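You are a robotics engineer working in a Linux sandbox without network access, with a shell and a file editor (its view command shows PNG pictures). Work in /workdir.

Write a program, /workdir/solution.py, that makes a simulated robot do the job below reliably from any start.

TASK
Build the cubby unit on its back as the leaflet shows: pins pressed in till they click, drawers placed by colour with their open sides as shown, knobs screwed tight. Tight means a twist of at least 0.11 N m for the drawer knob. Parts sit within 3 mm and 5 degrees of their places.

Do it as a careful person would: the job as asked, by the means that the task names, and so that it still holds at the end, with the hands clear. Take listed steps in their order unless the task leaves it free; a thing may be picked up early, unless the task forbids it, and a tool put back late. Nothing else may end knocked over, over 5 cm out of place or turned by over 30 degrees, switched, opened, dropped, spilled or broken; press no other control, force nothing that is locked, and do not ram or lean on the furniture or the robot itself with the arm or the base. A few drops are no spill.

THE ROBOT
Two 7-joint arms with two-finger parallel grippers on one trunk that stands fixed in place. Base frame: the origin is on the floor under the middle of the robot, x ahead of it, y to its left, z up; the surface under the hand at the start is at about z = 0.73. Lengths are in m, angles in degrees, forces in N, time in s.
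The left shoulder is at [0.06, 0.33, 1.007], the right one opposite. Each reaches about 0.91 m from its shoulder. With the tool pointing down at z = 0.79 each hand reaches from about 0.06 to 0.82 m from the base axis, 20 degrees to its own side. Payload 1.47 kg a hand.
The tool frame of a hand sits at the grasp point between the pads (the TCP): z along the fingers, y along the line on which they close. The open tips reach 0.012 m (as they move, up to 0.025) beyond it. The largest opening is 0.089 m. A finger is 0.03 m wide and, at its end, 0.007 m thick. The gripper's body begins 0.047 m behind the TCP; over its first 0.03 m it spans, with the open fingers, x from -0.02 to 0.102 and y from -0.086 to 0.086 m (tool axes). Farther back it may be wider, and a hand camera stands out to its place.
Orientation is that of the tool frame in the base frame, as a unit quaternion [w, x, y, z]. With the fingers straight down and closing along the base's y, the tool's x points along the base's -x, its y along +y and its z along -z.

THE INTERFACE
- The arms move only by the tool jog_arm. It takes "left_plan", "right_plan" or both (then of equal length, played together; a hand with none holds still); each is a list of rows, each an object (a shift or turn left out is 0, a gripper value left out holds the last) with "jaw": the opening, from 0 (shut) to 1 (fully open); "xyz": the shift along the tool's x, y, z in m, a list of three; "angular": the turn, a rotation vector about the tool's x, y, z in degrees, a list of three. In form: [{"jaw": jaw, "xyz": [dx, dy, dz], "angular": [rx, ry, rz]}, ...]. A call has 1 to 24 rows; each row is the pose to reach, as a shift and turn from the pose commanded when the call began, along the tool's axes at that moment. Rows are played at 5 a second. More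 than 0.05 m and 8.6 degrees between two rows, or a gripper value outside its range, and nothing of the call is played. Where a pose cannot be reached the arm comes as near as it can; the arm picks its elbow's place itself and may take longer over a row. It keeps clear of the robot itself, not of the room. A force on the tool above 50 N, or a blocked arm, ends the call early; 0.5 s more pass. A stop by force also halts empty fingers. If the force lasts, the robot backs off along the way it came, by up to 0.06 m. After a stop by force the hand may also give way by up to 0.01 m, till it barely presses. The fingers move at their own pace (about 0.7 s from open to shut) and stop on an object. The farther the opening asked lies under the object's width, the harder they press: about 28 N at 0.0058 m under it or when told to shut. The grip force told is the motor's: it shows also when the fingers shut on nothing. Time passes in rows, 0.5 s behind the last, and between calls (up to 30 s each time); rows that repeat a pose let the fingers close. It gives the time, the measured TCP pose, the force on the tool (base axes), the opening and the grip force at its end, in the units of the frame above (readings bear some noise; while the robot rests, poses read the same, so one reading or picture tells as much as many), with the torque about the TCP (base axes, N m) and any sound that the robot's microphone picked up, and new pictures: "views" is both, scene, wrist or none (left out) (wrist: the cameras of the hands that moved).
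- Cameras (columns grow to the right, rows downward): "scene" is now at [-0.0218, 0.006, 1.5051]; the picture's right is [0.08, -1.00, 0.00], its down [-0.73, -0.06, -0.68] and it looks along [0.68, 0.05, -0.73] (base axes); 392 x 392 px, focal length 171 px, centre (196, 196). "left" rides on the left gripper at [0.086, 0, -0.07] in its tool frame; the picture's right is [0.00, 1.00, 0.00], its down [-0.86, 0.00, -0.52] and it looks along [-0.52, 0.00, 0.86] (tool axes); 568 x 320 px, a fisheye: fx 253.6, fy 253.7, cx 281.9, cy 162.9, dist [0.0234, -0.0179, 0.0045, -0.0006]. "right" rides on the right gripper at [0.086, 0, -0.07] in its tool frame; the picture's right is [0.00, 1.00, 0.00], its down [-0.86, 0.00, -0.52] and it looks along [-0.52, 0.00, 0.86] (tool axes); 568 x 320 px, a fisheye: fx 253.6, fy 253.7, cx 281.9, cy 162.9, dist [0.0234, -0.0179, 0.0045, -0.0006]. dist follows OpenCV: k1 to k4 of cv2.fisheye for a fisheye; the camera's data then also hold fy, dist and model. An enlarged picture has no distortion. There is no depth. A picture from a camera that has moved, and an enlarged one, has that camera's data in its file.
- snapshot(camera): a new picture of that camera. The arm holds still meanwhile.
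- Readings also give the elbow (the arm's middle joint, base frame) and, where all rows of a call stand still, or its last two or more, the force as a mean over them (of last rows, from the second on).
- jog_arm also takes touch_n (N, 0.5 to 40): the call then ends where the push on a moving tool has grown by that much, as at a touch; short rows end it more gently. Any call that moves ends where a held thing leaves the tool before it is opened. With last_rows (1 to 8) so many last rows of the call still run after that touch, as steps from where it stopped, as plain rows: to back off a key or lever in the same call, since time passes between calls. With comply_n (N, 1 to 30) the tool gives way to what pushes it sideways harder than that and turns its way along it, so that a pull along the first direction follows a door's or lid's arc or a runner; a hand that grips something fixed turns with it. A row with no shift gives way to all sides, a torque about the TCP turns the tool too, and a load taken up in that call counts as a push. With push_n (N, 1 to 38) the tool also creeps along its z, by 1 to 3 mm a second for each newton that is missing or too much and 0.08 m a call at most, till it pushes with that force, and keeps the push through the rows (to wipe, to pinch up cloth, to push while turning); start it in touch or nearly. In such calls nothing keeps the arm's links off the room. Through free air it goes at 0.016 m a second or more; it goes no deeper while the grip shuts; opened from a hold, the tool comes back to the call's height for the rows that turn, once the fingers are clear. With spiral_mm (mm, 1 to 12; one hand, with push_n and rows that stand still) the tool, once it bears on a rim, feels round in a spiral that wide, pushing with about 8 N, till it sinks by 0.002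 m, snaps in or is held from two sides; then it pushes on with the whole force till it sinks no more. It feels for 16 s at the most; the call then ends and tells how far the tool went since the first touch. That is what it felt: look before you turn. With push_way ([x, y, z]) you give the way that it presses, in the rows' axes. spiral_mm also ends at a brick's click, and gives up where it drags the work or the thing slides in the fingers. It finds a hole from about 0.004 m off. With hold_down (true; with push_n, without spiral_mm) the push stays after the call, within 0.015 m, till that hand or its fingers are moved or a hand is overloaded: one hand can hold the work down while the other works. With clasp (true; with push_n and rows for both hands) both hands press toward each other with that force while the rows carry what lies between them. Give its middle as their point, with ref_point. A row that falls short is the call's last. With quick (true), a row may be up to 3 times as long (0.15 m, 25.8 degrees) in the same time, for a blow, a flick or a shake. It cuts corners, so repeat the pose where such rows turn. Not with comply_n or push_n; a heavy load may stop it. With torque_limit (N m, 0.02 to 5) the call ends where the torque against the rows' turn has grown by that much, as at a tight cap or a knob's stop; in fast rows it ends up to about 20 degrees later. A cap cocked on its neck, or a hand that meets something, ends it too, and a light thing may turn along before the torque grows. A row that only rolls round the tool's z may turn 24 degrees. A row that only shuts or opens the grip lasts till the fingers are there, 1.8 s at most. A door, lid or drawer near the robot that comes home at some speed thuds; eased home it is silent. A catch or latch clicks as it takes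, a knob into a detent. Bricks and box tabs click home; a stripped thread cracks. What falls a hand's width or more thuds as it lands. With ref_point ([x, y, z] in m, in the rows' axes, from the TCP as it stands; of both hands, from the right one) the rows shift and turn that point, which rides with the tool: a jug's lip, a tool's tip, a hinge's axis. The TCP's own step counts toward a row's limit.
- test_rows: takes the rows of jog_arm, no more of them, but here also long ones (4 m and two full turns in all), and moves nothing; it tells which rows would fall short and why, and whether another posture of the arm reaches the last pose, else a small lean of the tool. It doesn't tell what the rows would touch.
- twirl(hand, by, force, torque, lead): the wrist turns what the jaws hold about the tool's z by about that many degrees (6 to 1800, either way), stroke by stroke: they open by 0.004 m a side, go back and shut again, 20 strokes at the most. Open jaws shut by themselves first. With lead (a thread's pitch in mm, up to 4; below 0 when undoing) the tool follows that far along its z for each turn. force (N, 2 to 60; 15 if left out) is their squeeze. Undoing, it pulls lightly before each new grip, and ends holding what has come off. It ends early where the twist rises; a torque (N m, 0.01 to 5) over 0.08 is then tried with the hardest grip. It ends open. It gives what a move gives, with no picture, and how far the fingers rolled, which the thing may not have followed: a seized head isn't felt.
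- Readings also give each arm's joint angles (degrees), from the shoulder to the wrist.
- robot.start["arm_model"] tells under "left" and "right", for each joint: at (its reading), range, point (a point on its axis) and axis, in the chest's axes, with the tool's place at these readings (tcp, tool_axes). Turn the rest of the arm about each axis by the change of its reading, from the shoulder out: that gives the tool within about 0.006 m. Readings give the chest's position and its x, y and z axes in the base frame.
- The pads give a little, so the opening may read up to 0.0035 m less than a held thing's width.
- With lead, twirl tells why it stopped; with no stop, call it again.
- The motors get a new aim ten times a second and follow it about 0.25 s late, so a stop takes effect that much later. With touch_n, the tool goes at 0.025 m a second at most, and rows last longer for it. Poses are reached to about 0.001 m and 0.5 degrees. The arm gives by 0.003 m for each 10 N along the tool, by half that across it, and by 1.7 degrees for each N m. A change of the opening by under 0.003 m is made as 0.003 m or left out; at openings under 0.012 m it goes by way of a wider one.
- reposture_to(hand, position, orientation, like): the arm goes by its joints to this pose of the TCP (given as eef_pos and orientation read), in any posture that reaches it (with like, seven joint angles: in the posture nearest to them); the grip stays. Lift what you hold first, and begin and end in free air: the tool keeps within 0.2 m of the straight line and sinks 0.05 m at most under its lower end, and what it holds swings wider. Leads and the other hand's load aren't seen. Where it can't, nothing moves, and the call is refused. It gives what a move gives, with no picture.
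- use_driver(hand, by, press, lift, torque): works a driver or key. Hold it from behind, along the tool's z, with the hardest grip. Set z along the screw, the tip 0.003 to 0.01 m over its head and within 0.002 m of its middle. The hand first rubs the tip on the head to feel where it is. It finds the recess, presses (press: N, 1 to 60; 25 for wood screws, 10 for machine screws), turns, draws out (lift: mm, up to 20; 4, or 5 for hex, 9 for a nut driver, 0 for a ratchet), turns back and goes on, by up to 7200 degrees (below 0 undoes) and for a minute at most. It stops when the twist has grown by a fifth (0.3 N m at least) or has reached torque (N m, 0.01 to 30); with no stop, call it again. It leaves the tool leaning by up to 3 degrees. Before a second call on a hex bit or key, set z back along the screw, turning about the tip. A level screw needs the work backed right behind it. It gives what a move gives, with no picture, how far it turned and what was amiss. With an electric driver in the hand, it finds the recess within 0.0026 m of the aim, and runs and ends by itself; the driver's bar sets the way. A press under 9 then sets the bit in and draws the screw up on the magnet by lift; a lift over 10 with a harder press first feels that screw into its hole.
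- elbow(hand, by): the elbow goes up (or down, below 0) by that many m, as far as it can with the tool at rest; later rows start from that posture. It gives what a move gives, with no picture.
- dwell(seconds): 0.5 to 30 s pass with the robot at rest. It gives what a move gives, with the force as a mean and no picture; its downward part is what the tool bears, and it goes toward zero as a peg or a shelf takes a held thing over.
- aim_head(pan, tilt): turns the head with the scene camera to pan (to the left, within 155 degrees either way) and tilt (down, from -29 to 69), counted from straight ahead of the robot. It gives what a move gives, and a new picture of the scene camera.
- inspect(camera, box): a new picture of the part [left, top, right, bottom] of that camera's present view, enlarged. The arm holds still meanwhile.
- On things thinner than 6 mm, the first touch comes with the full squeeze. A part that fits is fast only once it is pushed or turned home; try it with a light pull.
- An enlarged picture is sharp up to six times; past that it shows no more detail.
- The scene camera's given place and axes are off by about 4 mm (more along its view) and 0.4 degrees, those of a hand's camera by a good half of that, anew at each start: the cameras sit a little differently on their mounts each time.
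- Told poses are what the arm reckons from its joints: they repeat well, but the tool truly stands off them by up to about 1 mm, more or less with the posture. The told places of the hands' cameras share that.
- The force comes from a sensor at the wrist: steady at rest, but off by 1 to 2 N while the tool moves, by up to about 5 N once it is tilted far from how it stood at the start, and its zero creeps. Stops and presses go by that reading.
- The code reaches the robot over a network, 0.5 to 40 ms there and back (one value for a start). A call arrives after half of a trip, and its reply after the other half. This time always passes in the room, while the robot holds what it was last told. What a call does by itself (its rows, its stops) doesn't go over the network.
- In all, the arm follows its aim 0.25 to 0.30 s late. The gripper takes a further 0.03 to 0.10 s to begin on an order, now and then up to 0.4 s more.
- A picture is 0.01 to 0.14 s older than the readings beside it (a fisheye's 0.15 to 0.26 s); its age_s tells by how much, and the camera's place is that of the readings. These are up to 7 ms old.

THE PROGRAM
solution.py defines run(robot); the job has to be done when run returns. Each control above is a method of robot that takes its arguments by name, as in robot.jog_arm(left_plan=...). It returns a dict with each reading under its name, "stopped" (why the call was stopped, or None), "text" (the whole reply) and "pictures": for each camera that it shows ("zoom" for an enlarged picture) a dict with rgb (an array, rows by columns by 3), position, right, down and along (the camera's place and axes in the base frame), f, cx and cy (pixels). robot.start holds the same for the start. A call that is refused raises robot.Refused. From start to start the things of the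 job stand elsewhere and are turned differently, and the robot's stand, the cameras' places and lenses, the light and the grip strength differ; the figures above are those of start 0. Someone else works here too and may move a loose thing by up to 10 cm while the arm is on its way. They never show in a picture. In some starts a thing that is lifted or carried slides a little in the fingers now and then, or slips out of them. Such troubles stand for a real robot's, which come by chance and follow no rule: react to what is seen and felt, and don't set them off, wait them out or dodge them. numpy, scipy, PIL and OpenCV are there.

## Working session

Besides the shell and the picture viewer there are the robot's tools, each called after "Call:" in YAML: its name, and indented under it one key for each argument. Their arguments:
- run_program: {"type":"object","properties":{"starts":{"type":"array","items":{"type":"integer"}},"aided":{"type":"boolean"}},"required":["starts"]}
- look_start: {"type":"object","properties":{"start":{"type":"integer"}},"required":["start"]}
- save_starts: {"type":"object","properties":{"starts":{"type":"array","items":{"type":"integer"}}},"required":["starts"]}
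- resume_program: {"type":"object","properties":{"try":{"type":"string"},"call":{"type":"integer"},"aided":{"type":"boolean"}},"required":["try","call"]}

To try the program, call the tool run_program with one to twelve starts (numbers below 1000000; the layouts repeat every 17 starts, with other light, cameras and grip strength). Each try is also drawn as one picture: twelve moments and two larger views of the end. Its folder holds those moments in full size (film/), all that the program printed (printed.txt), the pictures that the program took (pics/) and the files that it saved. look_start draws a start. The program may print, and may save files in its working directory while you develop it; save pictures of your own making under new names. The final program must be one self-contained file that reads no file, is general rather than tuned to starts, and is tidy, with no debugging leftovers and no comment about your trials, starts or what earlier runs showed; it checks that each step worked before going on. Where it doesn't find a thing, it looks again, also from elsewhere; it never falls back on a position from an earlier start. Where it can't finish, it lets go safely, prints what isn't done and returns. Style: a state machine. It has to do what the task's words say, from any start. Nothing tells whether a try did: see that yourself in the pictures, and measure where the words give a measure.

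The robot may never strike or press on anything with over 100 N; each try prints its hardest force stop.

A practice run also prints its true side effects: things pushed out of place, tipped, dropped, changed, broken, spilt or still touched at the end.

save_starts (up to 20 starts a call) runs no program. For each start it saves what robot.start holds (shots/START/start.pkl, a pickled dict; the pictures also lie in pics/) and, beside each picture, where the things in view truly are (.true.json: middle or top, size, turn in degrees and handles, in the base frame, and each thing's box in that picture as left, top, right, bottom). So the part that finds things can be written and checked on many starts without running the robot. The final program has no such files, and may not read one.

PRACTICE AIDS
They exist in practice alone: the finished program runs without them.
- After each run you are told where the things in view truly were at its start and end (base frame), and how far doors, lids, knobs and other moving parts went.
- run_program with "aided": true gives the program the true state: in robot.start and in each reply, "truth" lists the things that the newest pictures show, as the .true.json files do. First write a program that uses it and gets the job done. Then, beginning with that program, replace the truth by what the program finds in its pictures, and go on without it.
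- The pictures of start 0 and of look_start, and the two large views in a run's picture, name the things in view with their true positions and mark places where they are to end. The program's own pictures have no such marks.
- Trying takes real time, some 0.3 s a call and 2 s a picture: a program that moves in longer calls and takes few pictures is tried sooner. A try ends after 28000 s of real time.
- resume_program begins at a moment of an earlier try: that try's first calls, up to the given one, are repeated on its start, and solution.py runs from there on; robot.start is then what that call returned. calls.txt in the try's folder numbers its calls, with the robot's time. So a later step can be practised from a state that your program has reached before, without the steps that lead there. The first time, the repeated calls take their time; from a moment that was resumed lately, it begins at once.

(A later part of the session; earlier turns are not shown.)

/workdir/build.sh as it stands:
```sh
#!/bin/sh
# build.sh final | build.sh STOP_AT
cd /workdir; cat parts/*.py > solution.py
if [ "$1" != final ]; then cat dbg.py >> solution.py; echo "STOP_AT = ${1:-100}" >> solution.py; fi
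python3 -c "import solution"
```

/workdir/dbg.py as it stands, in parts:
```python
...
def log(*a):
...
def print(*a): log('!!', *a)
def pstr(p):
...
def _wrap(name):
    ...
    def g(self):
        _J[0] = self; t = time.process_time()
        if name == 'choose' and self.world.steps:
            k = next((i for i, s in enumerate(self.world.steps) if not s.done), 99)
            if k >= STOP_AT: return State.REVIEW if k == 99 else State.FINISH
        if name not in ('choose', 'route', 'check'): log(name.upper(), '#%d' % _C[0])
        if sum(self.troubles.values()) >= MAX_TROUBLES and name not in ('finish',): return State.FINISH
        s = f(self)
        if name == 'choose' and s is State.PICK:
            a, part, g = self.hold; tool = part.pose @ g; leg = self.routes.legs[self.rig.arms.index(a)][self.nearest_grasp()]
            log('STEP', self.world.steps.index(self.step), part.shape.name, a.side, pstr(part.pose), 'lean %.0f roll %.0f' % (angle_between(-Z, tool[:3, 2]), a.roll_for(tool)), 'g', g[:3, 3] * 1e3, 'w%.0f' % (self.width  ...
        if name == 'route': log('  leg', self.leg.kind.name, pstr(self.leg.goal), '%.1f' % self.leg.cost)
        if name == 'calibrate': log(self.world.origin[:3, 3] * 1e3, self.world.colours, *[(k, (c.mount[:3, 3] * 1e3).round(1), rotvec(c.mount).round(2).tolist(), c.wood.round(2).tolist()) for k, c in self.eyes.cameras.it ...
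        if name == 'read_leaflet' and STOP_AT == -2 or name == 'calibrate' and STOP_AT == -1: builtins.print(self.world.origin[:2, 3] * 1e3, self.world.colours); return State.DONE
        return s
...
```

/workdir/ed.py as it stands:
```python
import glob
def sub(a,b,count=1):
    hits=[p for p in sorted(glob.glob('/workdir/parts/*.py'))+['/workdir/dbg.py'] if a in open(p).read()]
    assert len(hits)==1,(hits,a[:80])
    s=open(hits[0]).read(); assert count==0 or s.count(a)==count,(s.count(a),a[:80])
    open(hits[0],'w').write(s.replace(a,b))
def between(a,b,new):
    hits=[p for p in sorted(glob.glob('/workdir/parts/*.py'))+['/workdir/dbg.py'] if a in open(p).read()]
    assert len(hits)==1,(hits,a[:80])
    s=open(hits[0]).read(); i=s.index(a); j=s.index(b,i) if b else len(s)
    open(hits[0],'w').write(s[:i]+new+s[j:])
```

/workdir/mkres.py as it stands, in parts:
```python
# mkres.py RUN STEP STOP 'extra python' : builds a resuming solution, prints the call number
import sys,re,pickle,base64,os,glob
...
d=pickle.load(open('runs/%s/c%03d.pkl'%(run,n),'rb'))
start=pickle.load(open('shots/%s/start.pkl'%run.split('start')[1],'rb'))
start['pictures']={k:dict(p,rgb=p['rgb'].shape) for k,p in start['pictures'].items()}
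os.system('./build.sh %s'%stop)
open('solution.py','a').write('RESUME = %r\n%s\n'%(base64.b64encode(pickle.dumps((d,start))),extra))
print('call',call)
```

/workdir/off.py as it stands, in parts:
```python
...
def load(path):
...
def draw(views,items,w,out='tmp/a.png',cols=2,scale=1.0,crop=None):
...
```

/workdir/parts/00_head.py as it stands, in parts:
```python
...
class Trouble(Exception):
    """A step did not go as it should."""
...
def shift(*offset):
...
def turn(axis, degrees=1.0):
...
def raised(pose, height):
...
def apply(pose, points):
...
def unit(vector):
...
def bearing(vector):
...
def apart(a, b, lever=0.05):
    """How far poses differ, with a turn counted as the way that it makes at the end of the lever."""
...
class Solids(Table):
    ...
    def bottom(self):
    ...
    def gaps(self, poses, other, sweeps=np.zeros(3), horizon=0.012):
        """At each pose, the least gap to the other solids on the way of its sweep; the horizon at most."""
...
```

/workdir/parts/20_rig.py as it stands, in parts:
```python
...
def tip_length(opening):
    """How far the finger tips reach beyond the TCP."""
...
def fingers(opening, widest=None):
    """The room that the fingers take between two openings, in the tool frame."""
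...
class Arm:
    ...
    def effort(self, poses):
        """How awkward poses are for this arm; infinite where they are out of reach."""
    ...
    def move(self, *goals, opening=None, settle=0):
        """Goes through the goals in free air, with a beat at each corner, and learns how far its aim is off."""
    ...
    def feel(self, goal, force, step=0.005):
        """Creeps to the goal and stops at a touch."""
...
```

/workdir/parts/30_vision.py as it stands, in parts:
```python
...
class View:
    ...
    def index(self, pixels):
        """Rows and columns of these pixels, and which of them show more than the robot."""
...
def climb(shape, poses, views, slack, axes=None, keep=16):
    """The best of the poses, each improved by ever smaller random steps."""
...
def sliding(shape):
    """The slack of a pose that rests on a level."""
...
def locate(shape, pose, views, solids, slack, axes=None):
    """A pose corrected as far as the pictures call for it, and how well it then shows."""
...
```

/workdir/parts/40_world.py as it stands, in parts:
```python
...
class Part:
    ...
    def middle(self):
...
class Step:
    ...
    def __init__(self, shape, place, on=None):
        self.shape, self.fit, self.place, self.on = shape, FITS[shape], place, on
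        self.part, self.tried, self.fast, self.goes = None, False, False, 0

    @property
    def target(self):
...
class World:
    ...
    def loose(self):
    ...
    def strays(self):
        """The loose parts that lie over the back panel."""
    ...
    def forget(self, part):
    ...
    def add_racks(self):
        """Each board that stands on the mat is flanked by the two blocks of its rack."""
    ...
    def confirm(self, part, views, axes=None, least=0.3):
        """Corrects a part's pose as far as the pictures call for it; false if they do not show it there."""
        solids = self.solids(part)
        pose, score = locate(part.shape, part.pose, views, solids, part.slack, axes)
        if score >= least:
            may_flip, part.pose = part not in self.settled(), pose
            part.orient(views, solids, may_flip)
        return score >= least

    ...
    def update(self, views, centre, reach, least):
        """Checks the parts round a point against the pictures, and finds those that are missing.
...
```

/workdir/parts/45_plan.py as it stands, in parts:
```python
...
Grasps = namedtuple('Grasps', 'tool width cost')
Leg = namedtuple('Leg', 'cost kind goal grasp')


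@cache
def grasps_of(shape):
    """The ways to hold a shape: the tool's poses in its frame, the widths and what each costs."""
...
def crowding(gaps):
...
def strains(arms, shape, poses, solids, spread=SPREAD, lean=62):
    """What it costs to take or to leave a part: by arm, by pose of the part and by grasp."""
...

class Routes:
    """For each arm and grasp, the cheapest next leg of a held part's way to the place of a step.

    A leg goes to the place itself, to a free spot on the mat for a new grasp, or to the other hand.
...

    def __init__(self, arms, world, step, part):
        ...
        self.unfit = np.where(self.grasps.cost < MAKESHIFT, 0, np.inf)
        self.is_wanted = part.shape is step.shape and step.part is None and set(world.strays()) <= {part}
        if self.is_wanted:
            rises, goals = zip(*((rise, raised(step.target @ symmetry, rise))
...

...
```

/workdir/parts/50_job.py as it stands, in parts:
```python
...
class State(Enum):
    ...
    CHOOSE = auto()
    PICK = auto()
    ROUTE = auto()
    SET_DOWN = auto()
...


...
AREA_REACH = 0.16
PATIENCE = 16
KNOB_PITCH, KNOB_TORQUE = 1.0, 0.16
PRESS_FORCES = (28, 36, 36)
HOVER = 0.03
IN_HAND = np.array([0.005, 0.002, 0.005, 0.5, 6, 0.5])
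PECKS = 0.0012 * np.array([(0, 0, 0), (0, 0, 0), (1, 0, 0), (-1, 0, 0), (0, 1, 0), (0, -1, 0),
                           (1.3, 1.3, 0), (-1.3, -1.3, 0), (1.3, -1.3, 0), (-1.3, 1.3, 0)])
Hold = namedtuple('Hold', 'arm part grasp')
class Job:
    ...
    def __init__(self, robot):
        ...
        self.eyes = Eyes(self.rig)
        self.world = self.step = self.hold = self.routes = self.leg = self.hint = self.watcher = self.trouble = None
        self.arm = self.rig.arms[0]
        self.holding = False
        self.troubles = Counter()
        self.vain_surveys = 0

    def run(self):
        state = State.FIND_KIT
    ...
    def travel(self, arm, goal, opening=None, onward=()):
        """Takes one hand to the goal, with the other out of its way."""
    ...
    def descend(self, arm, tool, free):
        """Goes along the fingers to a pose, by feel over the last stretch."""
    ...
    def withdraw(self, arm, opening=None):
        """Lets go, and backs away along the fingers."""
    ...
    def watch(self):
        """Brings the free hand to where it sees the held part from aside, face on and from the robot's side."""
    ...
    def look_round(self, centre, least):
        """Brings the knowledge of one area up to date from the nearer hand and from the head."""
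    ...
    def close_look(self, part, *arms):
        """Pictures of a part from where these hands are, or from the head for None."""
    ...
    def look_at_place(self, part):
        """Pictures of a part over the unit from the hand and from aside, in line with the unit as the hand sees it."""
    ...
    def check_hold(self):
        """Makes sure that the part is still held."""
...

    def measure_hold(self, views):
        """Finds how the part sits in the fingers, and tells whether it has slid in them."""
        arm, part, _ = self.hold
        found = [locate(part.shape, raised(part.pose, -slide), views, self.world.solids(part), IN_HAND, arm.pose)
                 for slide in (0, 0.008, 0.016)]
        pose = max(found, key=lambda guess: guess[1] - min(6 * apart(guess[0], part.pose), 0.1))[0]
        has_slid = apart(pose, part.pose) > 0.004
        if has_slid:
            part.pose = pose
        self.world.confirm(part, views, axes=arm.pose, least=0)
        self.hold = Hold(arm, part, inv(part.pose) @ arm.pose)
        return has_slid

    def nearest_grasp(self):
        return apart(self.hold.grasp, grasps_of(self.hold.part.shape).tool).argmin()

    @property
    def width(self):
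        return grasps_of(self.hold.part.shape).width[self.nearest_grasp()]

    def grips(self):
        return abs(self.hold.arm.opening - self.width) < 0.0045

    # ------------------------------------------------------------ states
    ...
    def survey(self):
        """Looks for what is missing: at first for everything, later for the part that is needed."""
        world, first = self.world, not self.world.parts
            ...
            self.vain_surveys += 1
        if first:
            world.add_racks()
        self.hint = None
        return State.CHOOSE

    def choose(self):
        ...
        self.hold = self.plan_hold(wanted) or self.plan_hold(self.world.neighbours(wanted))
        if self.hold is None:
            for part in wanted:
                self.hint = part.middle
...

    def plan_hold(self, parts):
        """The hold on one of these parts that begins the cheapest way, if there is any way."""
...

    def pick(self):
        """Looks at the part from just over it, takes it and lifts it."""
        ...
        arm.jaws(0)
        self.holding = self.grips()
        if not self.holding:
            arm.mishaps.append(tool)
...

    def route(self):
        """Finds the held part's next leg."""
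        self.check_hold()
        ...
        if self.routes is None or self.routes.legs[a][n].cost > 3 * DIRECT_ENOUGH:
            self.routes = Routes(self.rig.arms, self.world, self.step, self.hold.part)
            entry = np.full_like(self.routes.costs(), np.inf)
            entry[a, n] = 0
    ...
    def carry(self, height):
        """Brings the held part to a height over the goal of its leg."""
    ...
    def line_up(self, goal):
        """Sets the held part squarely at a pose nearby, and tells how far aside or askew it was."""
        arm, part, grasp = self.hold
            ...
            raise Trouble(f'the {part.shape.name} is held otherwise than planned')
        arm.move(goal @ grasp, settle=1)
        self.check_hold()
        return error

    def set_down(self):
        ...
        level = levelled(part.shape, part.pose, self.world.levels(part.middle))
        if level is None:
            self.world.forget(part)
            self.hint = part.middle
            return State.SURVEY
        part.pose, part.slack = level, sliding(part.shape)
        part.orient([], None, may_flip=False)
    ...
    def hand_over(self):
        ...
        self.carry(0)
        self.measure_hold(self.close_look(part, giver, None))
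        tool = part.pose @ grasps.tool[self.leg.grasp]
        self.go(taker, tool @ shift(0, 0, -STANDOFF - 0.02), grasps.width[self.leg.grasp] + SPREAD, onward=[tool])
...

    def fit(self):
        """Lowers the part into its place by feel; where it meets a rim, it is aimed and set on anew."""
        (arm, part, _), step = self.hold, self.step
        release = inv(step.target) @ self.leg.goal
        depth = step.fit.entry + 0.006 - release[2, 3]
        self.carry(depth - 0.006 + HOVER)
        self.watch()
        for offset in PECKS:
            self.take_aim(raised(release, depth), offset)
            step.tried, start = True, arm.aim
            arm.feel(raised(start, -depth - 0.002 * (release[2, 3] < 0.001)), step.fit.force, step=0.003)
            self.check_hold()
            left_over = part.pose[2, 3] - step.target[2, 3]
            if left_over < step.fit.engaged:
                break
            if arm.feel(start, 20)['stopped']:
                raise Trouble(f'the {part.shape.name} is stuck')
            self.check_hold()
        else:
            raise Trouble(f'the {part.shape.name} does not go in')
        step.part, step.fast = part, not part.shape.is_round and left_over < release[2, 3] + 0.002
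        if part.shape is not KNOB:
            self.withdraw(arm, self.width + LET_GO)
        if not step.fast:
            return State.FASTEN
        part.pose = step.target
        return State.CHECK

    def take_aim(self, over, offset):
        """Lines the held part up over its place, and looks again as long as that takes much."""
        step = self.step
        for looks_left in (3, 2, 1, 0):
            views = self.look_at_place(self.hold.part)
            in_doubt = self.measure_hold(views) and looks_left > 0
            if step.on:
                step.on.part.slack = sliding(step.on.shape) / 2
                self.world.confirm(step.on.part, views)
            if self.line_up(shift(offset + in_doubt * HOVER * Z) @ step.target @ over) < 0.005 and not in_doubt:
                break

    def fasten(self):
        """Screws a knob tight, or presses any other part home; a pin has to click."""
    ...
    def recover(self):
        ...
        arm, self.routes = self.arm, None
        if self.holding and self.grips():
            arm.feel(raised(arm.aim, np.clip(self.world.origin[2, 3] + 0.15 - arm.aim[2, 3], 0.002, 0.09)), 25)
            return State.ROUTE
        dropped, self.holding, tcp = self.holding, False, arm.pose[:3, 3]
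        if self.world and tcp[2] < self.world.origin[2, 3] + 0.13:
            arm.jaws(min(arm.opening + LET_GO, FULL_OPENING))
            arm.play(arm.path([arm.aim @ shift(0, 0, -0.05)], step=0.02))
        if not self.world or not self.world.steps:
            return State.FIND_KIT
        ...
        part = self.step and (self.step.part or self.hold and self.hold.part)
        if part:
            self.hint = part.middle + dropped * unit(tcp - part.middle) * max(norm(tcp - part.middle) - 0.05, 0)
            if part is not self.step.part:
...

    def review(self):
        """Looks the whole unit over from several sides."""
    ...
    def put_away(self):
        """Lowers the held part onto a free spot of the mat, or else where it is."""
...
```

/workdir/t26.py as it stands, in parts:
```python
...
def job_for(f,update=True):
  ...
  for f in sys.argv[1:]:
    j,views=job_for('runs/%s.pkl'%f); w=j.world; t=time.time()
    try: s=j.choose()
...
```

```bash
cd /workdir && cp -r parts parts_bak_1850 && cat > e1.py <<'EOF'
from ed import *
between('    def fit(self):', '    def fasten(self):', '''    def fit(self):
        """Lowers the part into its place by feel; where it meets a rim, it is eased off, aimed and set on anew."""
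        (arm, part, _), step = self.hold, self.step
        release = inv(step.target) @ self.leg.goal
        self.carry(step.fit.entry - release[2, 3] + HOVER)
        self.watch()
        for offset in PECKS:
            self.take_aim(raised(release, -release[2, 3]), offset)
            step.tried = True
            depth = part.pose[2, 3] - step.target[2, 3] - (release[2, 3] if release[2, 3] > 0.001 else -0.002)
            arm.feel(raised(arm.aim, -depth), step.fit.force, step=0.003)
            self.check_hold()
            left_over = part.pose[2, 3] - step.target[2, 3]
            if left_over < step.fit.engaged:
                break
            if arm.feel(raised(arm.aim, 0.004), 20)['stopped']:
                raise Trouble(f'the {part.shape.name} is stuck')
            self.check_hold()
        else:
            raise Trouble(f'the {part.shape.name} does not go in')
        step.part, step.fast = part, not part.shape.is_round and left_over < release[2, 3] + 0.002
        if part.shape is not KNOB:
            self.withdraw(arm, self.width + LET_GO)
        if not step.fast:
            return State.FASTEN
        part.pose = step.target
        return State.CHECK

    def take_aim(self, symmetry, offset):
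        """Lines the held part up over its place, and looks again as long as that takes much.

        A part that is on its way in stays just as high as its higher end, lest it pull others out.
        """
        step, part = self.step, self.hold.part
        for looks_left in (3, 2, 1, 0):
            views = self.look_at_place(part)
            in_doubt = self.measure_hold(views) and looks_left > 0
            if step.on:
                step.on.part.slack = sliding(step.on.shape) / 2
                self.world.confirm(step.on.part, views)
            height = part.pose[2, 3] + abs(part.pose[2, 0]) * part.shape.size[0] / 2 - step.target[2, 3] + 0.002
            if height > step.fit.entry:
                height = step.fit.entry + 0.006 + in_doubt * HOVER
            if self.line_up(shift(offset + height * Z) @ step.target @ symmetry) < 0.005 and not in_doubt:
                break

''')
sub('''        arm.move(goal @ grasp, settle=1)
        self.check_hold()
        return error
''','''        foot = -part.shape.size[2] * Z
        arm.move(shift((apply(goal, foot) - apply(part.pose, foot)) * [1, 1, 0]) @ arm.aim, goal @ grasp, settle=1)
        self.check_hold()
        return error
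''')
sub('''"""Sets the held part squarely at a pose nearby, and tells how far aside or askew it was."""''',
    '''"""Sets the held part squarely at a pose nearby, its foot first, and tells how far aside or askew it was."""''')
between('    def measure_hold(self, views):', '    def nearest_grasp(self):', '''    def measure_hold(self, views):
        """Finds how the part sits in the fingers, and tells whether it has slid in them."""
        arm, part, _ = self.hold
        solids = self.world.solids(part)

        def best_from(starts):
            found = [locate(part.shape, start, views, solids, IN_HAND, arm.pose) for start in starts]
            return max(found, key=lambda guess: guess[1] - min(6 * apart(guess[0], part.pose), 0.1))

        pose, score = best_from(raised(part.pose, -slide) for slide in (0, 0.008, 0.016))
        if score < 0.3 and not part.shape.is_round:
            slid = arm.pose @ SLIPS @ inv(arm.pose) @ part.pose
            pose, score = best_from([pose, *climb(part.shape, slid, views, IN_HAND, arm.pose, keep=6)])
            if score < 0.24:
                raise Trouble(f'the {part.shape.name} does not show in the fingers')
        has_slid = apart(pose, part.pose) > 0.004
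        if has_slid:
            part.pose = pose
        self.world.confirm(part, views, axes=arm.pose, least=0)
        self.hold = Hold(arm, part, inv(part.pose) @ arm.pose)
        return has_slid

''')
sub('''PECKS = 0.0012''','''SLIPS = np.array([shift(x, 0, z + 0.015) @ turn(Y, degrees) @ shift(0, 0, -0.015) for degrees in range(-90, 91, 4)
                  for x in np.arange(-0.04, 0.041, 0.008) for z in np.arange(-0.04, 0.041, 0.008)])
PECKS = 0.0012''')
sub('''        self.measure_hold(self.close_look(part, giver, None))
''','''        if self.measure_hold(self.close_look(part, giver, None)):
            return State.ROUTE
''')
# setbacks
sub('''        self.vain_surveys = 0

    def run''','''        self.vain_surveys = self.setbacks = 0

    def run''')
sub('''        self.holding = self.grips()
        if not self.holding:''','''        self.holding, self.setbacks = self.grips(), 0
        if not self.holding:''')
sub('''        """Finds the held part's next leg."""''','''        """Finds the held part's next leg; after many setbacks it is set aside."""''')
sub('''            self.routes = Routes(self.rig.arms, self.world, self.step, self.hold.part)
''','''            step = self.step if self.setbacks < SETBACKS else None
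            self.routes = Routes(self.rig.arms, self.world, step, self.hold.part)
''')
sub('''        self.is_wanted = part.shape is step.shape and step.part is None and set(world.strays()) <= {part}
''','''        self.is_wanted = bool(step) and part.shape is step.shape and not step.part and set(world.strays()) <= {part}
''')
sub('''PATIENCE = 16
''','''PATIENCE, SETBACKS = 16, 4
''')
sub('''        if level is None:
            self.world.forget(part)
            self.hint = part.middle
            return State.SURVEY
''','''        if level is None or self.setbacks >= SETBACKS:
            return self.search_again(part, part.middle)
''')
between('''        if self.holding and self.grips():
            arm.feel(raised(arm.aim, np.clip''','''        dropped, self.holding''','''        if self.holding and self.grips():
            arm.feel(raised(arm.aim, np.clip(self.world.origin[2, 3] + 0.15 - arm.aim[2, 3], 0.002, 0.09)), 25)
            self.setbacks += 1 if isinstance(self.trouble, OutOfReach) else 2
            if self.setbacks < 2 * SETBACKS:
                return State.ROUTE
            self.put_away()
            return self.search_again(self.hold.part, arm.pose[:3, 3])
''')
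between('''        if part:
            self.hint = part.middle + dropped''','''    def review(self):''','''        if not part:
            return State.SURVEY
        towards_hand = unit(tcp - part.middle) * max(norm(tcp - part.middle) - 0.05, 0)
        return self.search_again(part, part.middle + dropped * towards_hand)

''')
sub('''    def nearest_grasp(self):''','''    def search_again(self, part, hint):
        """Has a loose part looked for anew, and after many setbacks all of its kind."""
        for other in self.world.loose():
            if other is part or other.shape is part.shape and self.setbacks >= SETBACKS:
                self.world.forget(other)
        self.hold, self.hint, self.setbacks = None, hint, 0
        return State.SURVEY

    def nearest_grasp(self):''')
sub('''        if first:
            world.add_racks()
''','''        if first:
            world.add_racks()
        if any(step.tried for step in world.steps):
            self.look_round(apply(world.origin, (0, 0, 0.06)), least=0.36)
''')
sub('''"""Looks for what is missing: at first for everything, later for the part that is needed."""''',
    '''"""Looks for what is missing: at first for everything, later for the part that is needed, and at the unit."""''')
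EOF
python3 e1.py && ./build.sh 100 && grep -n "def recover" -A32 parts/50_job.py
```

```text
570:    def recover(self):
571-        """Gets the hand clear after a trouble, and goes on from what is left."""
572-        arm, self.routes = self.arm, None
573-        if self.holding and self.grips():
574-            arm.feel(raised(arm.aim, np.clip(self.world.origin[2, 3] + 0.15 - arm.aim[2, 3], 0.002, 0.09)), 25)
575-            self.setbacks += 1 if isinstance(self.trouble, OutOfReach) else 2
576-            if self.setbacks < 2 * SETBACKS:
577-                return State.ROUTE
578-            self.put_away()
579-            return self.search_again(self.hold.part, arm.pose[:3, 3])
580-        dropped, self.holding, tcp = self.holding, False, arm.pose[:3, 3]
581-        if self.world and tcp[2] < self.world.origin[2, 3] + 0.13:
582-            arm.jaws(min(arm.opening + LET_GO, FULL_OPENING))
583-            arm.play(arm.path([arm.aim @ shift(0, 0, -0.05)], step=0.02))
584-        if not self.world or not self.world.steps:
585-            return State.FIND_KIT
586-        if isinstance(self.trouble, OutOfReach) and not dropped:
587-            return State.CHOOSE
588-        part = self.step and (self.step.part or self.hold and self.hold.part)
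589-        if not part:
590-            return State.SURVEY
591-        towards_hand = unit(tcp - part.middle) * max(norm(tcp - part.middle) - 0.05, 0)
592-        return self.search_again(part, part.middle + dropped * towards_hand)
593-
594-    def review(self):
595-        """Looks the whole unit over from several sides."""
596-        self.look_round(apply(self.world.origin, (0, 0, 0.06)), least=0.36)
597-        if not all(step.done for step in self.world.steps):
598-            self.hold = None
599-            raise Trouble('the unit is not as the leaflet shows')
600-        return State.FINISH
601-
602-    def put_away(self):
```

```bash
cd /workdir && cat > e2.py <<'EOF'
from ed import *
sub('''Leg = namedtuple('Leg', 'cost kind goal grasp')
''','''Leg = namedtuple('Leg', 'cost kind goal grasp')
Push = namedtuple('Push', 'cost arm part start end')
''')
sub('''class Routes:
''','''def pushes(arms, world, part):
    """Yields ways to push a part along with shut fingers, cheaper where it is better to take afterwards."""
    shape, solids, hand = part.shape, world.solids(part), HAND + fingers(0)
    lifted, foot = raised(part.pose, 0.002)[None], part.solids.bottom()
    snug = min(shape.solids.gaps(lifted, solids)[0], 0) - 0.002
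    attitudes = [turn(lean, 20) @ turn(Z, roll) @ FINGERS_DOWN @ shift(0, 0, -tip_length(0))
                 for lean in (0 * Z, X, -X, Y, -Y) for roll in range(0, 360, 90)]
    for degrees, distance in itertools.product(range(0, 360, 45), (0.03, 0.06, 0.1)):
        along = turn(Z, bearing(part.pose[:3, shape.size.argmax()]) + degrees)
        way = along[:3, 0]
        if shape.solids.gaps(lifted, solids, distance * way)[0] < snug:
            continue
        rear = part.middle - way / (2 * abs(way @ part.pose[:3, :3]) / shape.size).max()
        starts = np.array([shift(*(rear - back * way)[:2], height) @ along @ attitude for attitude in attitudes
                           for back in (0.012, 0.022, 0.05) for height in (foot + 0.004, part.middle[2] + 0.001)])
        sweeps = (distance - 0.008 + (rear - starts[:, :3, 3]) @ way)[:, None] * way
        ends = np.array([shift(sweep) @ start for sweep, start in zip(sweeps, starts)])
        room = np.minimum(hand.gaps(starts, solids + part.solids, -STANDOFF * starts[:, :3, 2]),
                          hand.gaps(starts, solids, sweeps))
        costs = np.array([np.maximum(arm.effort(starts), arm.effort(ends)) for arm in arms]) + crowding(room - 0.001)
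        a, k = np.unravel_index((costs + 100 * starts[:, 2, 3]).argmin(), costs.shape)
        if costs[a, k] < np.inf:
            after = strains(arms, shape, [shift(distance * way) @ part.pose], solids) + grasps_of(shape).cost
            yield Push(costs[a, k] + min(after.min(), LAST_RESORT) - 40 * distance, arms[a], part, starts[k], ends[k])


class Routes:
''')
sub('''    PICK = auto()
''','''    SHOVE = auto()
    PICK = auto()
''')
between('''        if self.hold is None:
            for part in wanted:''','''    def plan_hold''','''        if self.hold:
            return State.PICK
        ways = [push for part in wanted * step.stumped for push in pushes(self.rig.arms, self.world, part)]
        self.push, step.stumped = min(ways, key=lambda push: push.cost, default=None), bool(wanted)
        if self.push:
            return State.SHOVE
        for part in wanted:
            self.hint = part.middle
            self.world.forget(part)
        raise Trouble(f'there is no {step.shape.name} that a hand can take')

''')
sub('''    def pick(self):''','''    def shove(self):
        """Pushes a part that no hand can take to where there is more room."""
        _, arm, part, start, end = self.push
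        self.travel(arm, start @ shift(0, 0, -STANDOFF), 0, onward=[start, end])
        self.descend(arm, start, free=0.04)
        arm.feel(end, 10)
        arm.mishaps.append(start)
        arm.move(shift(0.004 * unit(start[:3, 3] - end[:3, 3])) @ arm.aim)
        self.withdraw(arm)
        return self.search_again(part, part.middle + (end - start)[:3, 3])

    def pick(self):''')
sub('''        self.part, self.tried, self.fast, self.goes = None, False, False, 0
''','''        self.part, self.goes = None, 0
        self.tried = self.fast = self.stumped = False
''')
sub('''        self.world = self.step = self.hold = self.routes = self.leg = self.hint = self.watcher = self.trouble = None
''','''        self.world = self.step = self.hold = self.routes = self.leg = self.push = None
        self.hint = self.watcher = self.trouble = None
''')
sub('''        if name == 'route':''','''        if s is State.SHOVE: p = self.push; log('PUSH', p.part.shape.name, pstr(p.part.pose), p.arm.side, pstr(p.start), '>', pstr(p.end), '%.1f' % p.cost, 'cpu %.1f' % (time.process_time() - t))
        if name == 'route':''')
EOF
python3 e2.py && ./build.sh 100 && for r in 72 79; do tail -12 runs/033_start$r/log.txt | cut -c1-200; ls runs/033_start$r/u*.pkl | tail -3; done
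```

```text
 750.3 SURVEY #498
 764.5    #507 reposture_to {'like': [24.42524334436518, 0.0, 0.0, 110.0, 0.0, 70.0, 0.04247528186087379]}  [] tcp [140.5  48.7 299.9] w88.7 [24.8, 34.8, -0.5, 57.8, -0.1, 75.4, 0.2]
 771.8   update [123, 124, 125, 126] [153.5  42.8  19.9] y0 t0.0 cpu 2 missing {}
 771.8     + shelf board 0.57 [119.2  43.1  -0. ] y-90 t77.1 ERR[0.6 0.6 1.4] ty-91.0 tt75
 771.8 !! CHOOSE: there is no shelf board that a hand can take
 771.8 RECOVER #513
 771.8 SURVEY #513
 793.0   update [127, 128, 129, 130] [153.3  42.8  19.9] y0 t0.0 cpu 2 missing {}
 793.0     + shelf board 0.57 [119.3  42.9   0.4] y-90 t77.0 ERR[0.7 0.4 1.8] ty-91.0 tt75
 793.0 !! CHOOSE: there is no shelf board that a hand can take
 793.0 FINISH #526
 793.0 !! Not done: shelf board, locking pin, locking pin, locking pin, locking pin, divider, divider, divider, green drawer, blue drawer, yellow drawer, red drawer, knob, knob, knob, knob.
runs/033_start72/u120.pkl
runs/033_start72/u123.pkl
runs/033_start72/u127.pkl
 773.2     + shelf board 0.65 [ 83.2 299.4  52.6] y90 t28.3 ERR[-0.7 -1.1  0.7] ty-90.0 tt28
 773.2     + shelf board 0.59 [ 95.2 300.2  57.9] y-90 t0.0 ERR[ 1.9 -0.3 -0.1] ty-90.0 tt4
 773.2 !! CHOOSE: there is no shelf board that a hand can take
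 773.2 RECOVER #516
 773.2 SURVEY #516
 793.3    #528 reposture_to {'like': [-6.108680970843937, 0.0, 0.0, 110.0, 0.0, 70.0, 101.05219626010233]}  [] tcp [ 75.5 361.7 299.4] w88.8 [-9.5, 25.5, 5.0, 69.7, 5.7, 83.3, 101.5]
 796.8   update [126, 127, 128, 129] [ 95.2 300.2  19.9] y-0 t0.0 cpu 3 missing {}
 796.8     + shelf board 0.66 [ 83.1 299.7  52.6] y90 t28.2 ERR[-0.7 -0.9  0.7] ty-90.0 tt28
 796.8     + shelf board 0.58 [ 95.6 300.5  57.9] y90 t0.0 ERR[ 2.3 -0.  -0.1] ty-90.0 tt4
 796.8 !! CHOOSE: there is no shelf board that a hand can take
 796.8 FINISH #531
 796.8 !! Not done: shelf board, shelf board, locking pin, locking pin, locking pin, locking pin, divider, divider, divider, green drawer, blue drawer, yellow drawer, red drawer, knob, knob, knob, kno
runs/033_start79/u118.pkl
runs/033_start79/u122.pkl
runs/033_start79/u126.pkl
```

```bash
cd /workdir && cat > t38.py <<'EOF'
# pushes on a dump
from t26 import *
for f in sys.argv[1:]:
    j,views=job_for('runs/%s.pkl'%f); w=j.world; t=time.time()
    step=next(s for s in w.steps if not s.done)
    wanted=w.strays() or [p for p in w.loose() if p.shape is step.shape]
    for part in wanted:
        print(f,part.shape.name,pstr(w,part.pose))
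        P=sorted(pushes(j.rig.arms,w,part),key=lambda p:p.cost)
        for p in P[:6]: print('   ',p.arm.side,pstr(w,p.start),'>',pstr(w,p.end),'%.1f'%p.cost)
    print('%.1fs'%(time.time()-t))
    draw(views,[(p.shape,p.pose) for p in wanted],w,out='tmp/%s.png'%f.replace('/','_'),scale=.7)
EOF
python3 t38.py 033_start72/u127 033_start79/u126; python3 -c "
import cv2,numpy as np
cv2.imwrite('tmp/a.png',np.hstack([cv2.imread('tmp/033_start72_u127.png'),cv2.imread('tmp/033_start79_u126.png')]))"
```

```text
033_start72/u127 shelf board [119.2  42.9   0.5] y-90 t77.0
    right [ 152.2 -112.7   16.5] y90 t160.0 > [153.1   9.6  16.5] y90 t160.0 3.0
    left [154.6 225.9  16.4] y-90 t160.0 > [153.6  75.6  16.5] y-90 t160.0 46.8
    left [154.6 217.6  17.9] y90 t180.0 > [153.9 115.6  17.9] y90 t180.0 47.9
    right [ 152.2 -112.7   16.5] y-90 t160.0 > [152.8 -30.4  16.5] y-90 t160.0 48.7
    left [154.6 217.6  17.9] y90 t180.0 > [154.1 145.6  17.9] y90 t180.0 49.1
    right [ 152.2 -112.7   16.5] y-90 t160.0 > [152.6 -60.4  16.5] y-90 t160.0 49.9
0.9s
033_start79/u126 shelf board [ 83.2 299.7  52.5] y90 t28.2
    left [ 58.6 152.7  45.5] y90 t160.0 > [ 58.4 266.7  45.5] y90 t160.0 10.2
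    left [ 58.6 152.7  45.5] y90 t160.0 > [ 58.5 226.7  45.5] y90 t160.0 48.7
    left [ 58.6 152.7  45.5] y90 t160.0 > [ 58.5 196.7  45.5] y90 t160.0 49.9
    left [ 66.4 474.7  16.2] y0 t180.0 > [ 66.5 402.7  16.2] y0 t180.0 50.4
033_start79/u126 shelf board [ 95.4 300.2  58. ] y90 t0.0
0.5s
```

View /workdir/tmp/a.png

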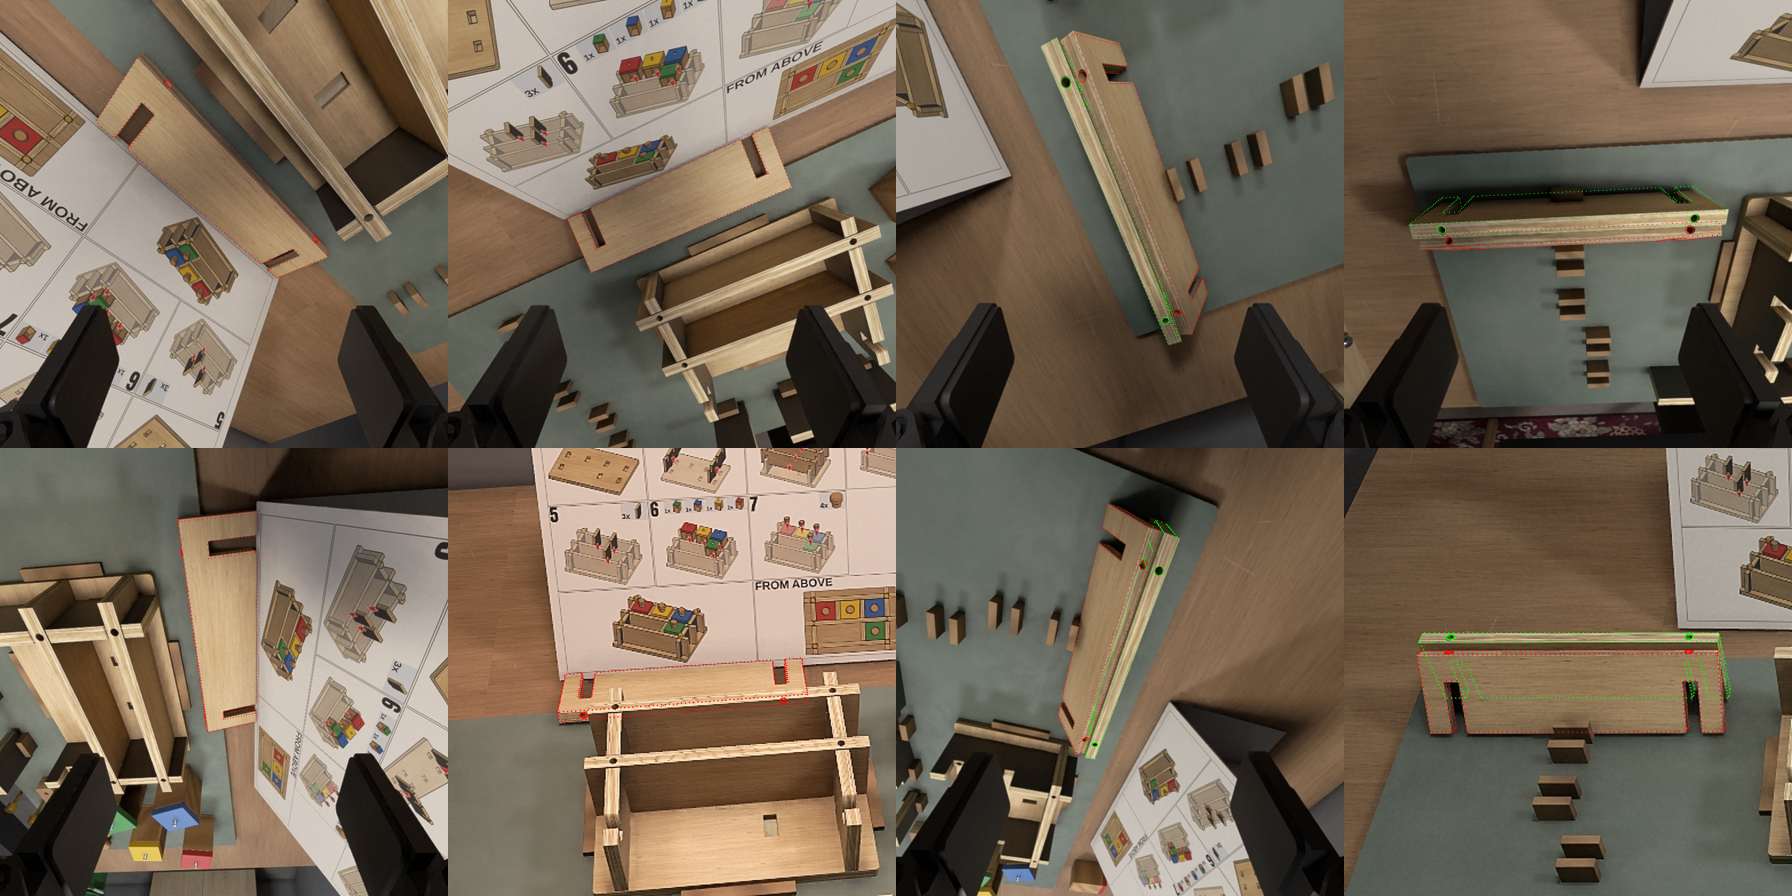

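Call:
save_starts:
  starts: [72,74,78,79]

```text
shots/72: start.pkl, pics/000_scene.true.json, pics/000_right.true.json, pics/000_left.true.json
shots/74: start.pkl, pics/000_scene.true.json, pics/000_right.true.json, pics/000_left.true.json
shots/78: start.pkl, pics/000_scene.true.json, pics/000_right.true.json, pics/000_left.true.json
shots/79: start.pkl, pics/000_scene.true.json, pics/000_right.true.json, pics/000_left.true.json
```

```bash
cd /workdir && cat > mkres2.py <<'EOF'
# mkres2.py RUN uNNN STOP 'extra python' : builds a solution that resumes after that update
from off import *
import base64
run,u,stop,extra=sys.argv[1:5]
w,views,d=load('runs/%s/%s.pkl'%(run,u))
if u[0]=='u': w.update(views,d['centre'],AREA_REACH,d['least'])
d=dict(origin=w.origin, props=[p.columns for p in w.props], colours=w.colours, parts=[(p.shape.name, p.pose, p.slack) for p in w.parts],
       steps=[(w.parts.index(s.part) if s.part in w.parts else None, s.fast) for s in w.steps], cams={k:(c.mount,c.wood) for k,c in d['cams'].items()})
start=pickle.load(open('shots/%s/start.pkl'%run.split('start')[1],'rb'))
start['pictures']={k:dict(p,rgb=p['rgb'].shape) for k,p in start['pictures'].items()}
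os.system('./build.sh %s'%stop)
open('solution.py','a').write('RESUME = %r\n%s\n'%(base64.b64encode(pickle.dumps((d,start))),extra))
EOF
grep -n "SURVEY\|update\|FINISH" runs/033_start72/log.txt | tail -42 | head -14 | cut -c1-150;  grep -n "SURVEY\|update\|FINISH\|!!" runs/033_start79/log.txt | tail -52 | head -12 | cut -c1-150
```

```text
5:  79.7 SURVEY #55
6:  95.8   update [15, 16, 17, 18] [-130. -290.   20.] y-0 t0.0 cpu 16 missing {'side panel': 2, 'shelf board': 3, 'divider': 3, 'blue drawer': 1, 're
19: 131.5   update [19, 20, 21, 22] [  90. -290.   20.] y-0 t0.0 cpu 9 missing {'side panel': 2, 'shelf board': 3, 'divider': 3}
22: 156.5   update [23, 24, 25, 26] [-30. 290.  20.] y-0 t0.0 cpu 9 missing {'divider': 3}
28: 182.1   update [27, 28, 29, 30] [-100.    0.   20.] y-0 t0.0 cpu 2 missing {}
49: 229.4 SURVEY #145
50: 242.9   update [37, 38, 39, 40] [-67.  228.   19.9] y-0 t0.0 cpu 2 missing {}
74: 320.4 SURVEY #212
75: 334.3   update [51, 52, 53, 54] [59.  49.5 19.8] y0 t0.0 cpu 2 missing {}
94: 388.0 SURVEY #262
95: 401.0   update [61, 62, 63, 64] [13.9 47.6 19.9] y0 t0.0 cpu 2 missing {}
112: 456.3 SURVEY #313
113: 480.7   update [74, 75, 76, 77] [153.2  43.1  19.9] y0 t0.0 cpu 2 missing {}
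117: 480.7 SURVEY #328
75: 309.7   update [47, 48, 49, 50] [-89.8  91.4  20.1] y-0 t0.0 cpu 3 missing {}
99: 382.4 !! FIT: the left hand was stopped: dropped
101: 382.4 SURVEY #259
103: 394.8   update [61, 62, 63, 64] [ 30.7 299.3  20.1] y-0 t0.0 cpu 2 missing {}
120: 454.0 !! HAND_OVER: the left hand was stopped: dropped
122: 454.0 SURVEY #310
126: 478.9   update [71, 72, 73] [ 44.3 300.7  19.9] y-0 t0.0 cpu 2 missing {}
128: 478.9 !! CHOOSE: there is no shelf board that a hand can take
130: 478.9 SURVEY #327
132: 502.2   update [74, 75, 76, 77] [ 67.1 300.   19.9] y-0 t0.0 cpu 3 missing {}
135: 502.2 !! CHOOSE: there is no shelf board that a hand can take
137: 502.2 SURVEY #342
```

```bash
cd /workdir && python3 mkres2.py 033_start72 u074 6 'MAX_TROUBLES = 12'
```

```text
(no output)
```

Call:
resume_program:
  try: "033_start72"
  call: 328
  aided: true

```text
start 72: the program ran to its end; ended at 700 s after 139 calls; force stops 0; side effects: none; picture: runs/035_start72/film.png
truly, at the start (base frame, m): side panel middle [0.39, 0.27, 0.781], turned 0.0 degrees; side panel middle [0.45, 0.27, 0.781], turned 0.0 degrees; shelf board middle [0.51, 0.3, 0.777], turned -90.0 degrees; shelf board middle [0.57, 0.3, 0.777], turned -90.0 degrees; shelf board middle [0.63, 0.3, 0.777], turned -90.0 degrees; divider middle [0.38, 0.095, 0.781], turned 0.0 degrees; divider middle [0.38, 0.0, 0.781], turned 0.0 degrees; divider middle [0.38, -0.095, 0.781], turned 0.0 degrees; small red drawer middle [0.612, -0.342, 0.786], turned -13.0 degrees; small yellow drawer middle [0.53, -0.305, 0.786], turned -95.0 degrees; small blue drawer middle [0.601, -0.199, 0.786], turned 20.0 degrees; small green drawer middle [0.506, -0.2, 0.786], turned 110.0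 degrees; drawer knob middle [0.417, -0.203, 0.753], turned 107.0 degrees; locking pin middle [0.305, -0.226, 0.754], turned -83.0 degrees; drawer knob middle [0.445, -0.251, 0.753], turned -90.0 degrees; locking pin middle [0.339, -0.248, 0.766], turned 178.0 degrees
truly, at the end (base frame, m): side panel middle [0.54, -0.1, 0.785], turned 90.0 degrees; side panel middle [0.541, 0.1, 0.785], turned -90.0 degrees; shelf board middle [0.605, 0.0, 0.789], turned 90.0 degrees; shelf board middle [0.477, 0.001, 0.789], turned 90.0 degrees; shelf board middle [0.541, 0.0, 0.789], turned 90.0 degrees; divider middle [0.38, 0.095, 0.781], turned 0.0 degrees; divider middle [0.38, 0.0, 0.781], turned 0.0 degrees; divider middle [0.38, -0.095, 0.781], turned 0.0 degrees; small red drawer middle [0.612, -0.342, 0.786], turned -13.0 degrees; small yellow drawer middle [0.53, -0.305, 0.786], turned -95.0 degrees; small blue drawer middle [0.601, -0.199, 0.786], turned 20.0 degrees; small green drawer middle [0.506, -0.2, 0.786], turned 110.0 degrees; drawer knob middle [0.417, -0.203, 0.753], turned 107.0 degrees; locking pin middle [0.605, 0.1, 0.812], turned 37.0 degrees; drawer knob middle [0.445, -0.251, 0.753], turned -90.0 degrees; locking pin middle [0.339, -0.248, 0.766], turned 178.0 degrees
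done 6 troubles 1
```

```bash
cd /workdir; cut -c1-190 runs/035_start72/log.txt; python3 mkres2.py 033_start79 u071 5 'MAX_TROUBLES = 12'
```

```text
 480.7 !! CHOOSE: there is no shelf board that a hand can take
 480.7 RECOVER #0
 480.7 SURVEY #0
 500.8   update [0, 1, 2, 3] [152.9  43.   19.9] y0 t0.0 cpu 0 missing {}
 500.8   update [0, 1, 2, 3] [152.9  43.   19.9] y0 t0.0 cpu 2 missing {}
 500.8     + shelf board 0.57 [119.3  43.3  -0.2] y90 t76.4 ERR[0.6 0.9 0.8] ty-91.0 tt75
 508.2    #15 reposture_to {'like': [-35.17855020599224, 0.0, 0.0, 110.0, 0.0, 70.0, -0.2176478649075193]}  [] tcp [-241.2  497.9  339.9] w88.7 [-35.8, -35.6, 0.5, 127.7, 0.3, 87.7, -0.3]
 526.8   update [4, 5, 6, 7] [ 0.  0. 60.] y0 t0.0 cpu 1 missing {}
 526.8 PUSH shelf board [119.3  43.3  -0. ] y90 t76.4 right [ 152.2 -112.3   15.7] y-90 t160.0 > [153.1  10.   15.6] y-90 t160.0 10.2 cpu 0.3
 526.8 SHOVE #28
 542.7 SURVEY #36
 567.4   update [8, 9, 10, 11] [154.2 165.3  19.9] y0 t0.0 cpu 0 missing {}
 567.4   update [8, 9, 10, 11] [154.2 165.3  19.9] y0 t0.0 cpu 2 missing {}
 567.4     + shelf board 0.66 [119.5 150.1  -0.6] y90 t77.0 ERR[0.2 0.6 0.7] ty-91.0 tt75
 580.1    #58 reposture_to {'like': [44.1771214271417, 0.0, 0.0, 110.0, 0.0, 70.0, -100.30667224323348]}  [] tcp [-52.8 -37.8 338.5] w88.7 [42.5, 16.7, 2.2, 75.9, -8.9, 86.1, -99.5]
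 591.7   update [12, 13, 14, 15] [ 0.  0. 60.] y0 t0.0 cpu 1 missing {}
 591.7 STEP 4 shelf board left [119.5 150.1  -0.6] y90 t77.0 lean 13 roll -81 g [ 64.  -14.3 -35. ] w70 HAND_OVER 11.8 cpu 1.2
 591.7 PICK #67
 598.2   confirm shelf board [16] True 0.74>0.74 d [0.2 0.1 0.3] rot 0.0 [119.7 150.2  -0.4] y90 t77.0 ERR[0.5 0.8 1. ] ty-91.0 tt75
 606.3   leg HAND_OVER [-90.1 -30.9 343.3] y-180 t60.0 11.8
 606.3 HAND_OVER #76
 609.8   confirm shelf board [17, 18] True 0.55>0.55 d [0.6 0.7 0.1] rot 0.1 [-89.5 -29.5 344. ] y180 t59.9 ERR[0.5 1.4 1.7] ty-1.0 tt59
 613.2   confirm shelf board [19, 20] True 0.60>0.67 d [-0.7  0.2 -0.6] rot 0.0 [-90.2 -29.4 343.4] y180 t59.9 ERR[-1.1  1.5  2.1] ty-1.0 tt59
 620.3   leg FIT [-64.   0.  70.] y-90 t0.0 0.0
 620.3 FIT #89
 631.0   align [-0.1  0.6] -0.00 aside [-0.7  0.3 -0.7] eye [117. 185. 255.]
 631.0   confirm shelf board [21, 22] True 0.55>0.56 d [-0.  -0.1 -0.4] rot 0.2 [-63.9  -0.4 169.2] y-90 t0.1 ERR[-0.8  0.8 -0.6] ty90.0 tt0
 642.5   align [ 0.8 -0.2] 0.09 aside [-0.1 -0.2 -0.8] eye [117. 185. 256.]
 642.5   confirm shelf board [23, 24] True 0.58>0.58 d [-0.   0.   0.2] rot 0.1 [-64.    0.   70.2] y90 t0.1 ERR[-0.2 -0.1  0.4] ty90.0 tt0
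 642.5 STEP 5 locking pin right [-235.2 -226.4   23.9] y0 t0.0 lean 15 roll -98 g [-2.7  4.7  8.3] w16 FIT 1.8 cpu 1.3
 642.5 PICK #104
 650.2    #106 reposture_to {'like': [10.600533829688672, 0.0, 0.0, 110.0, 0.0, 70.0, 55.59939253301394]}  [] tcp [ 39.6 105.6 311.5] w88.7 [-9.7, 43.7, 40.0, 50.9, 9.2, 107.1, 71.8]
 659.4   confirm locking pin [25] True 0.54>0.57 d [ 0.2  0.3 -0. ] rot 0.0 [-235.  -226.1   23.9] y0 t0.0 ERR[0.4 1.2 0.1] ty-83.0 tt0
 667.1   leg FIT [ 64. 100.  96.] y120 t0.0 1.8
 667.1 FIT #118
 675.5   align [-0.8  0.6] 0.07 aside [-0.9  0.2 -1. ] eye [-68. 324. 262.]
 675.5   confirm locking pin [26, 27] True 0.51>0.51 d [-0.   0.1  0.6] rot 0.1 [ 65.2 100.1 148. ] y0 t0.2 ERR[-0.7  1.3  0.2] ty37.0 tt1
 675.5   confirm shelf board [26, 27] True 0.64>0.65 d [-0.2 -0.1  0. ] rot 0.0 [63.8 -0.1 70. ] y90 t0.0 ERR[-1.2  1.2  0.2] ty90.0 tt0
 682.6 FASTEN #128
 694.0    #133 jog_arm {'touch_n': 28} stopped in row 19 (left hand): touch ['heard: snap'] tcp [ 64.4  99.5 106.3] w0.0
 696.1   align [ 1.6 -0.4] -0.07 aside [ 0.9 -0.6 -0. ] eye [-563.  -10.  753.]
 696.1   confirm locking pin [28, 29] True 0.56>0.57 d [-0.2  0.1 -0.2] rot 0.4 [63.8 99.9 81.8] y0 t0.4 ERR[0.6 0.8 0.1] ty37.0 tt0
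 696.1 FINISH #137
 699.9 !! Not done: locking pin, locking pin, locking pin, divider, divider, divider, green drawer, blue drawer, yellow drawer, red drawer, knob, knob, knob, knob.
```

Call:
resume_program:
  try: "033_start79"
  call: 327
  aided: true

```text
start 79: the program ran to its end; ended at 652 s after 168 calls; force stops 0; side effects: none; picture: runs/036_start79/film.png
truly, at the start (base frame, m): side panel middle [0.44, 0.27, 0.781], turned 0.0 degrees; side panel middle [0.5, 0.27, 0.781], turned 0.0 degrees; shelf board middle [0.56, 0.3, 0.777], turned -90.0 degrees; shelf board middle [0.62, 0.3, 0.777], turned -90.0 degrees; shelf board middle [0.68, 0.3, 0.777], turned -90.0 degrees; divider middle [0.43, 0.095, 0.781], turned 0.0 degrees; divider middle [0.43, 0.0, 0.781], turned 0.0 degrees; divider middle [0.43, -0.095, 0.781], turned 0.0 degrees; small red drawer middle [0.799, -0.304, 0.756], turned -123.0 degrees; small yellow drawer middle [0.567, -0.305, 0.786], turned 106.0 degrees; small blue drawer middle [0.634, -0.172, 0.786], turned -70.0 degrees; small green drawer middle [0.553, -0.218, 0.786], turned -106.0 degrees; drawer knob middle [0.495, -0.195, 0.753], turned -90.0 degrees; locking pin middle [0.457, -0.183, 0.766], turned -157.0 degrees; drawer knob middle [0.495, -0.251, 0.753], turned -90.0 degrees; locking pin middle [0.43, -0.243, 0.77], turned -90.0 degrees
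truly, at the end (base frame, m): side panel middle [0.591, 0.1, 0.785], turned -90.0 degrees; side panel middle [0.591, -0.1, 0.785], turned 90.0 degrees; shelf board middle [0.655, 0.0, 0.789], turned 90.0 degrees; shelf board middle [0.674, 0.408, 0.755], turned -92.0 degrees; shelf board middle [0.591, 0.0, 0.789], turned 90.0 degrees; divider middle [0.432, 0.159, 0.767], turned -1.0 degrees; divider middle [0.428, 0.034, 0.767], turned 5.0 degrees; divider middle [0.43, -0.095, 0.781], turned 0.0 degrees; small red drawer middle [0.799, -0.304, 0.756], turned -123.0 degrees; small yellow drawer middle [0.567, -0.305, 0.786], turned 106.0 degrees; small blue drawer middle [0.634, -0.172, 0.786], turned -70.0 degrees; small green drawer middle [0.553, -0.218, 0.786], turned -106.0 degrees; drawer knob middle [0.495, -0.195, 0.753], turned -90.0 degrees; locking pin middle [0.457, -0.183, 0.766], turned -157.0 degrees; drawer knob middle [0.495, -0.251, 0.753], turned -90.0 degrees; locking pin middle [0.43, -0.243, 0.77], turned -90.0 degrees
done 4 troubles 12
```

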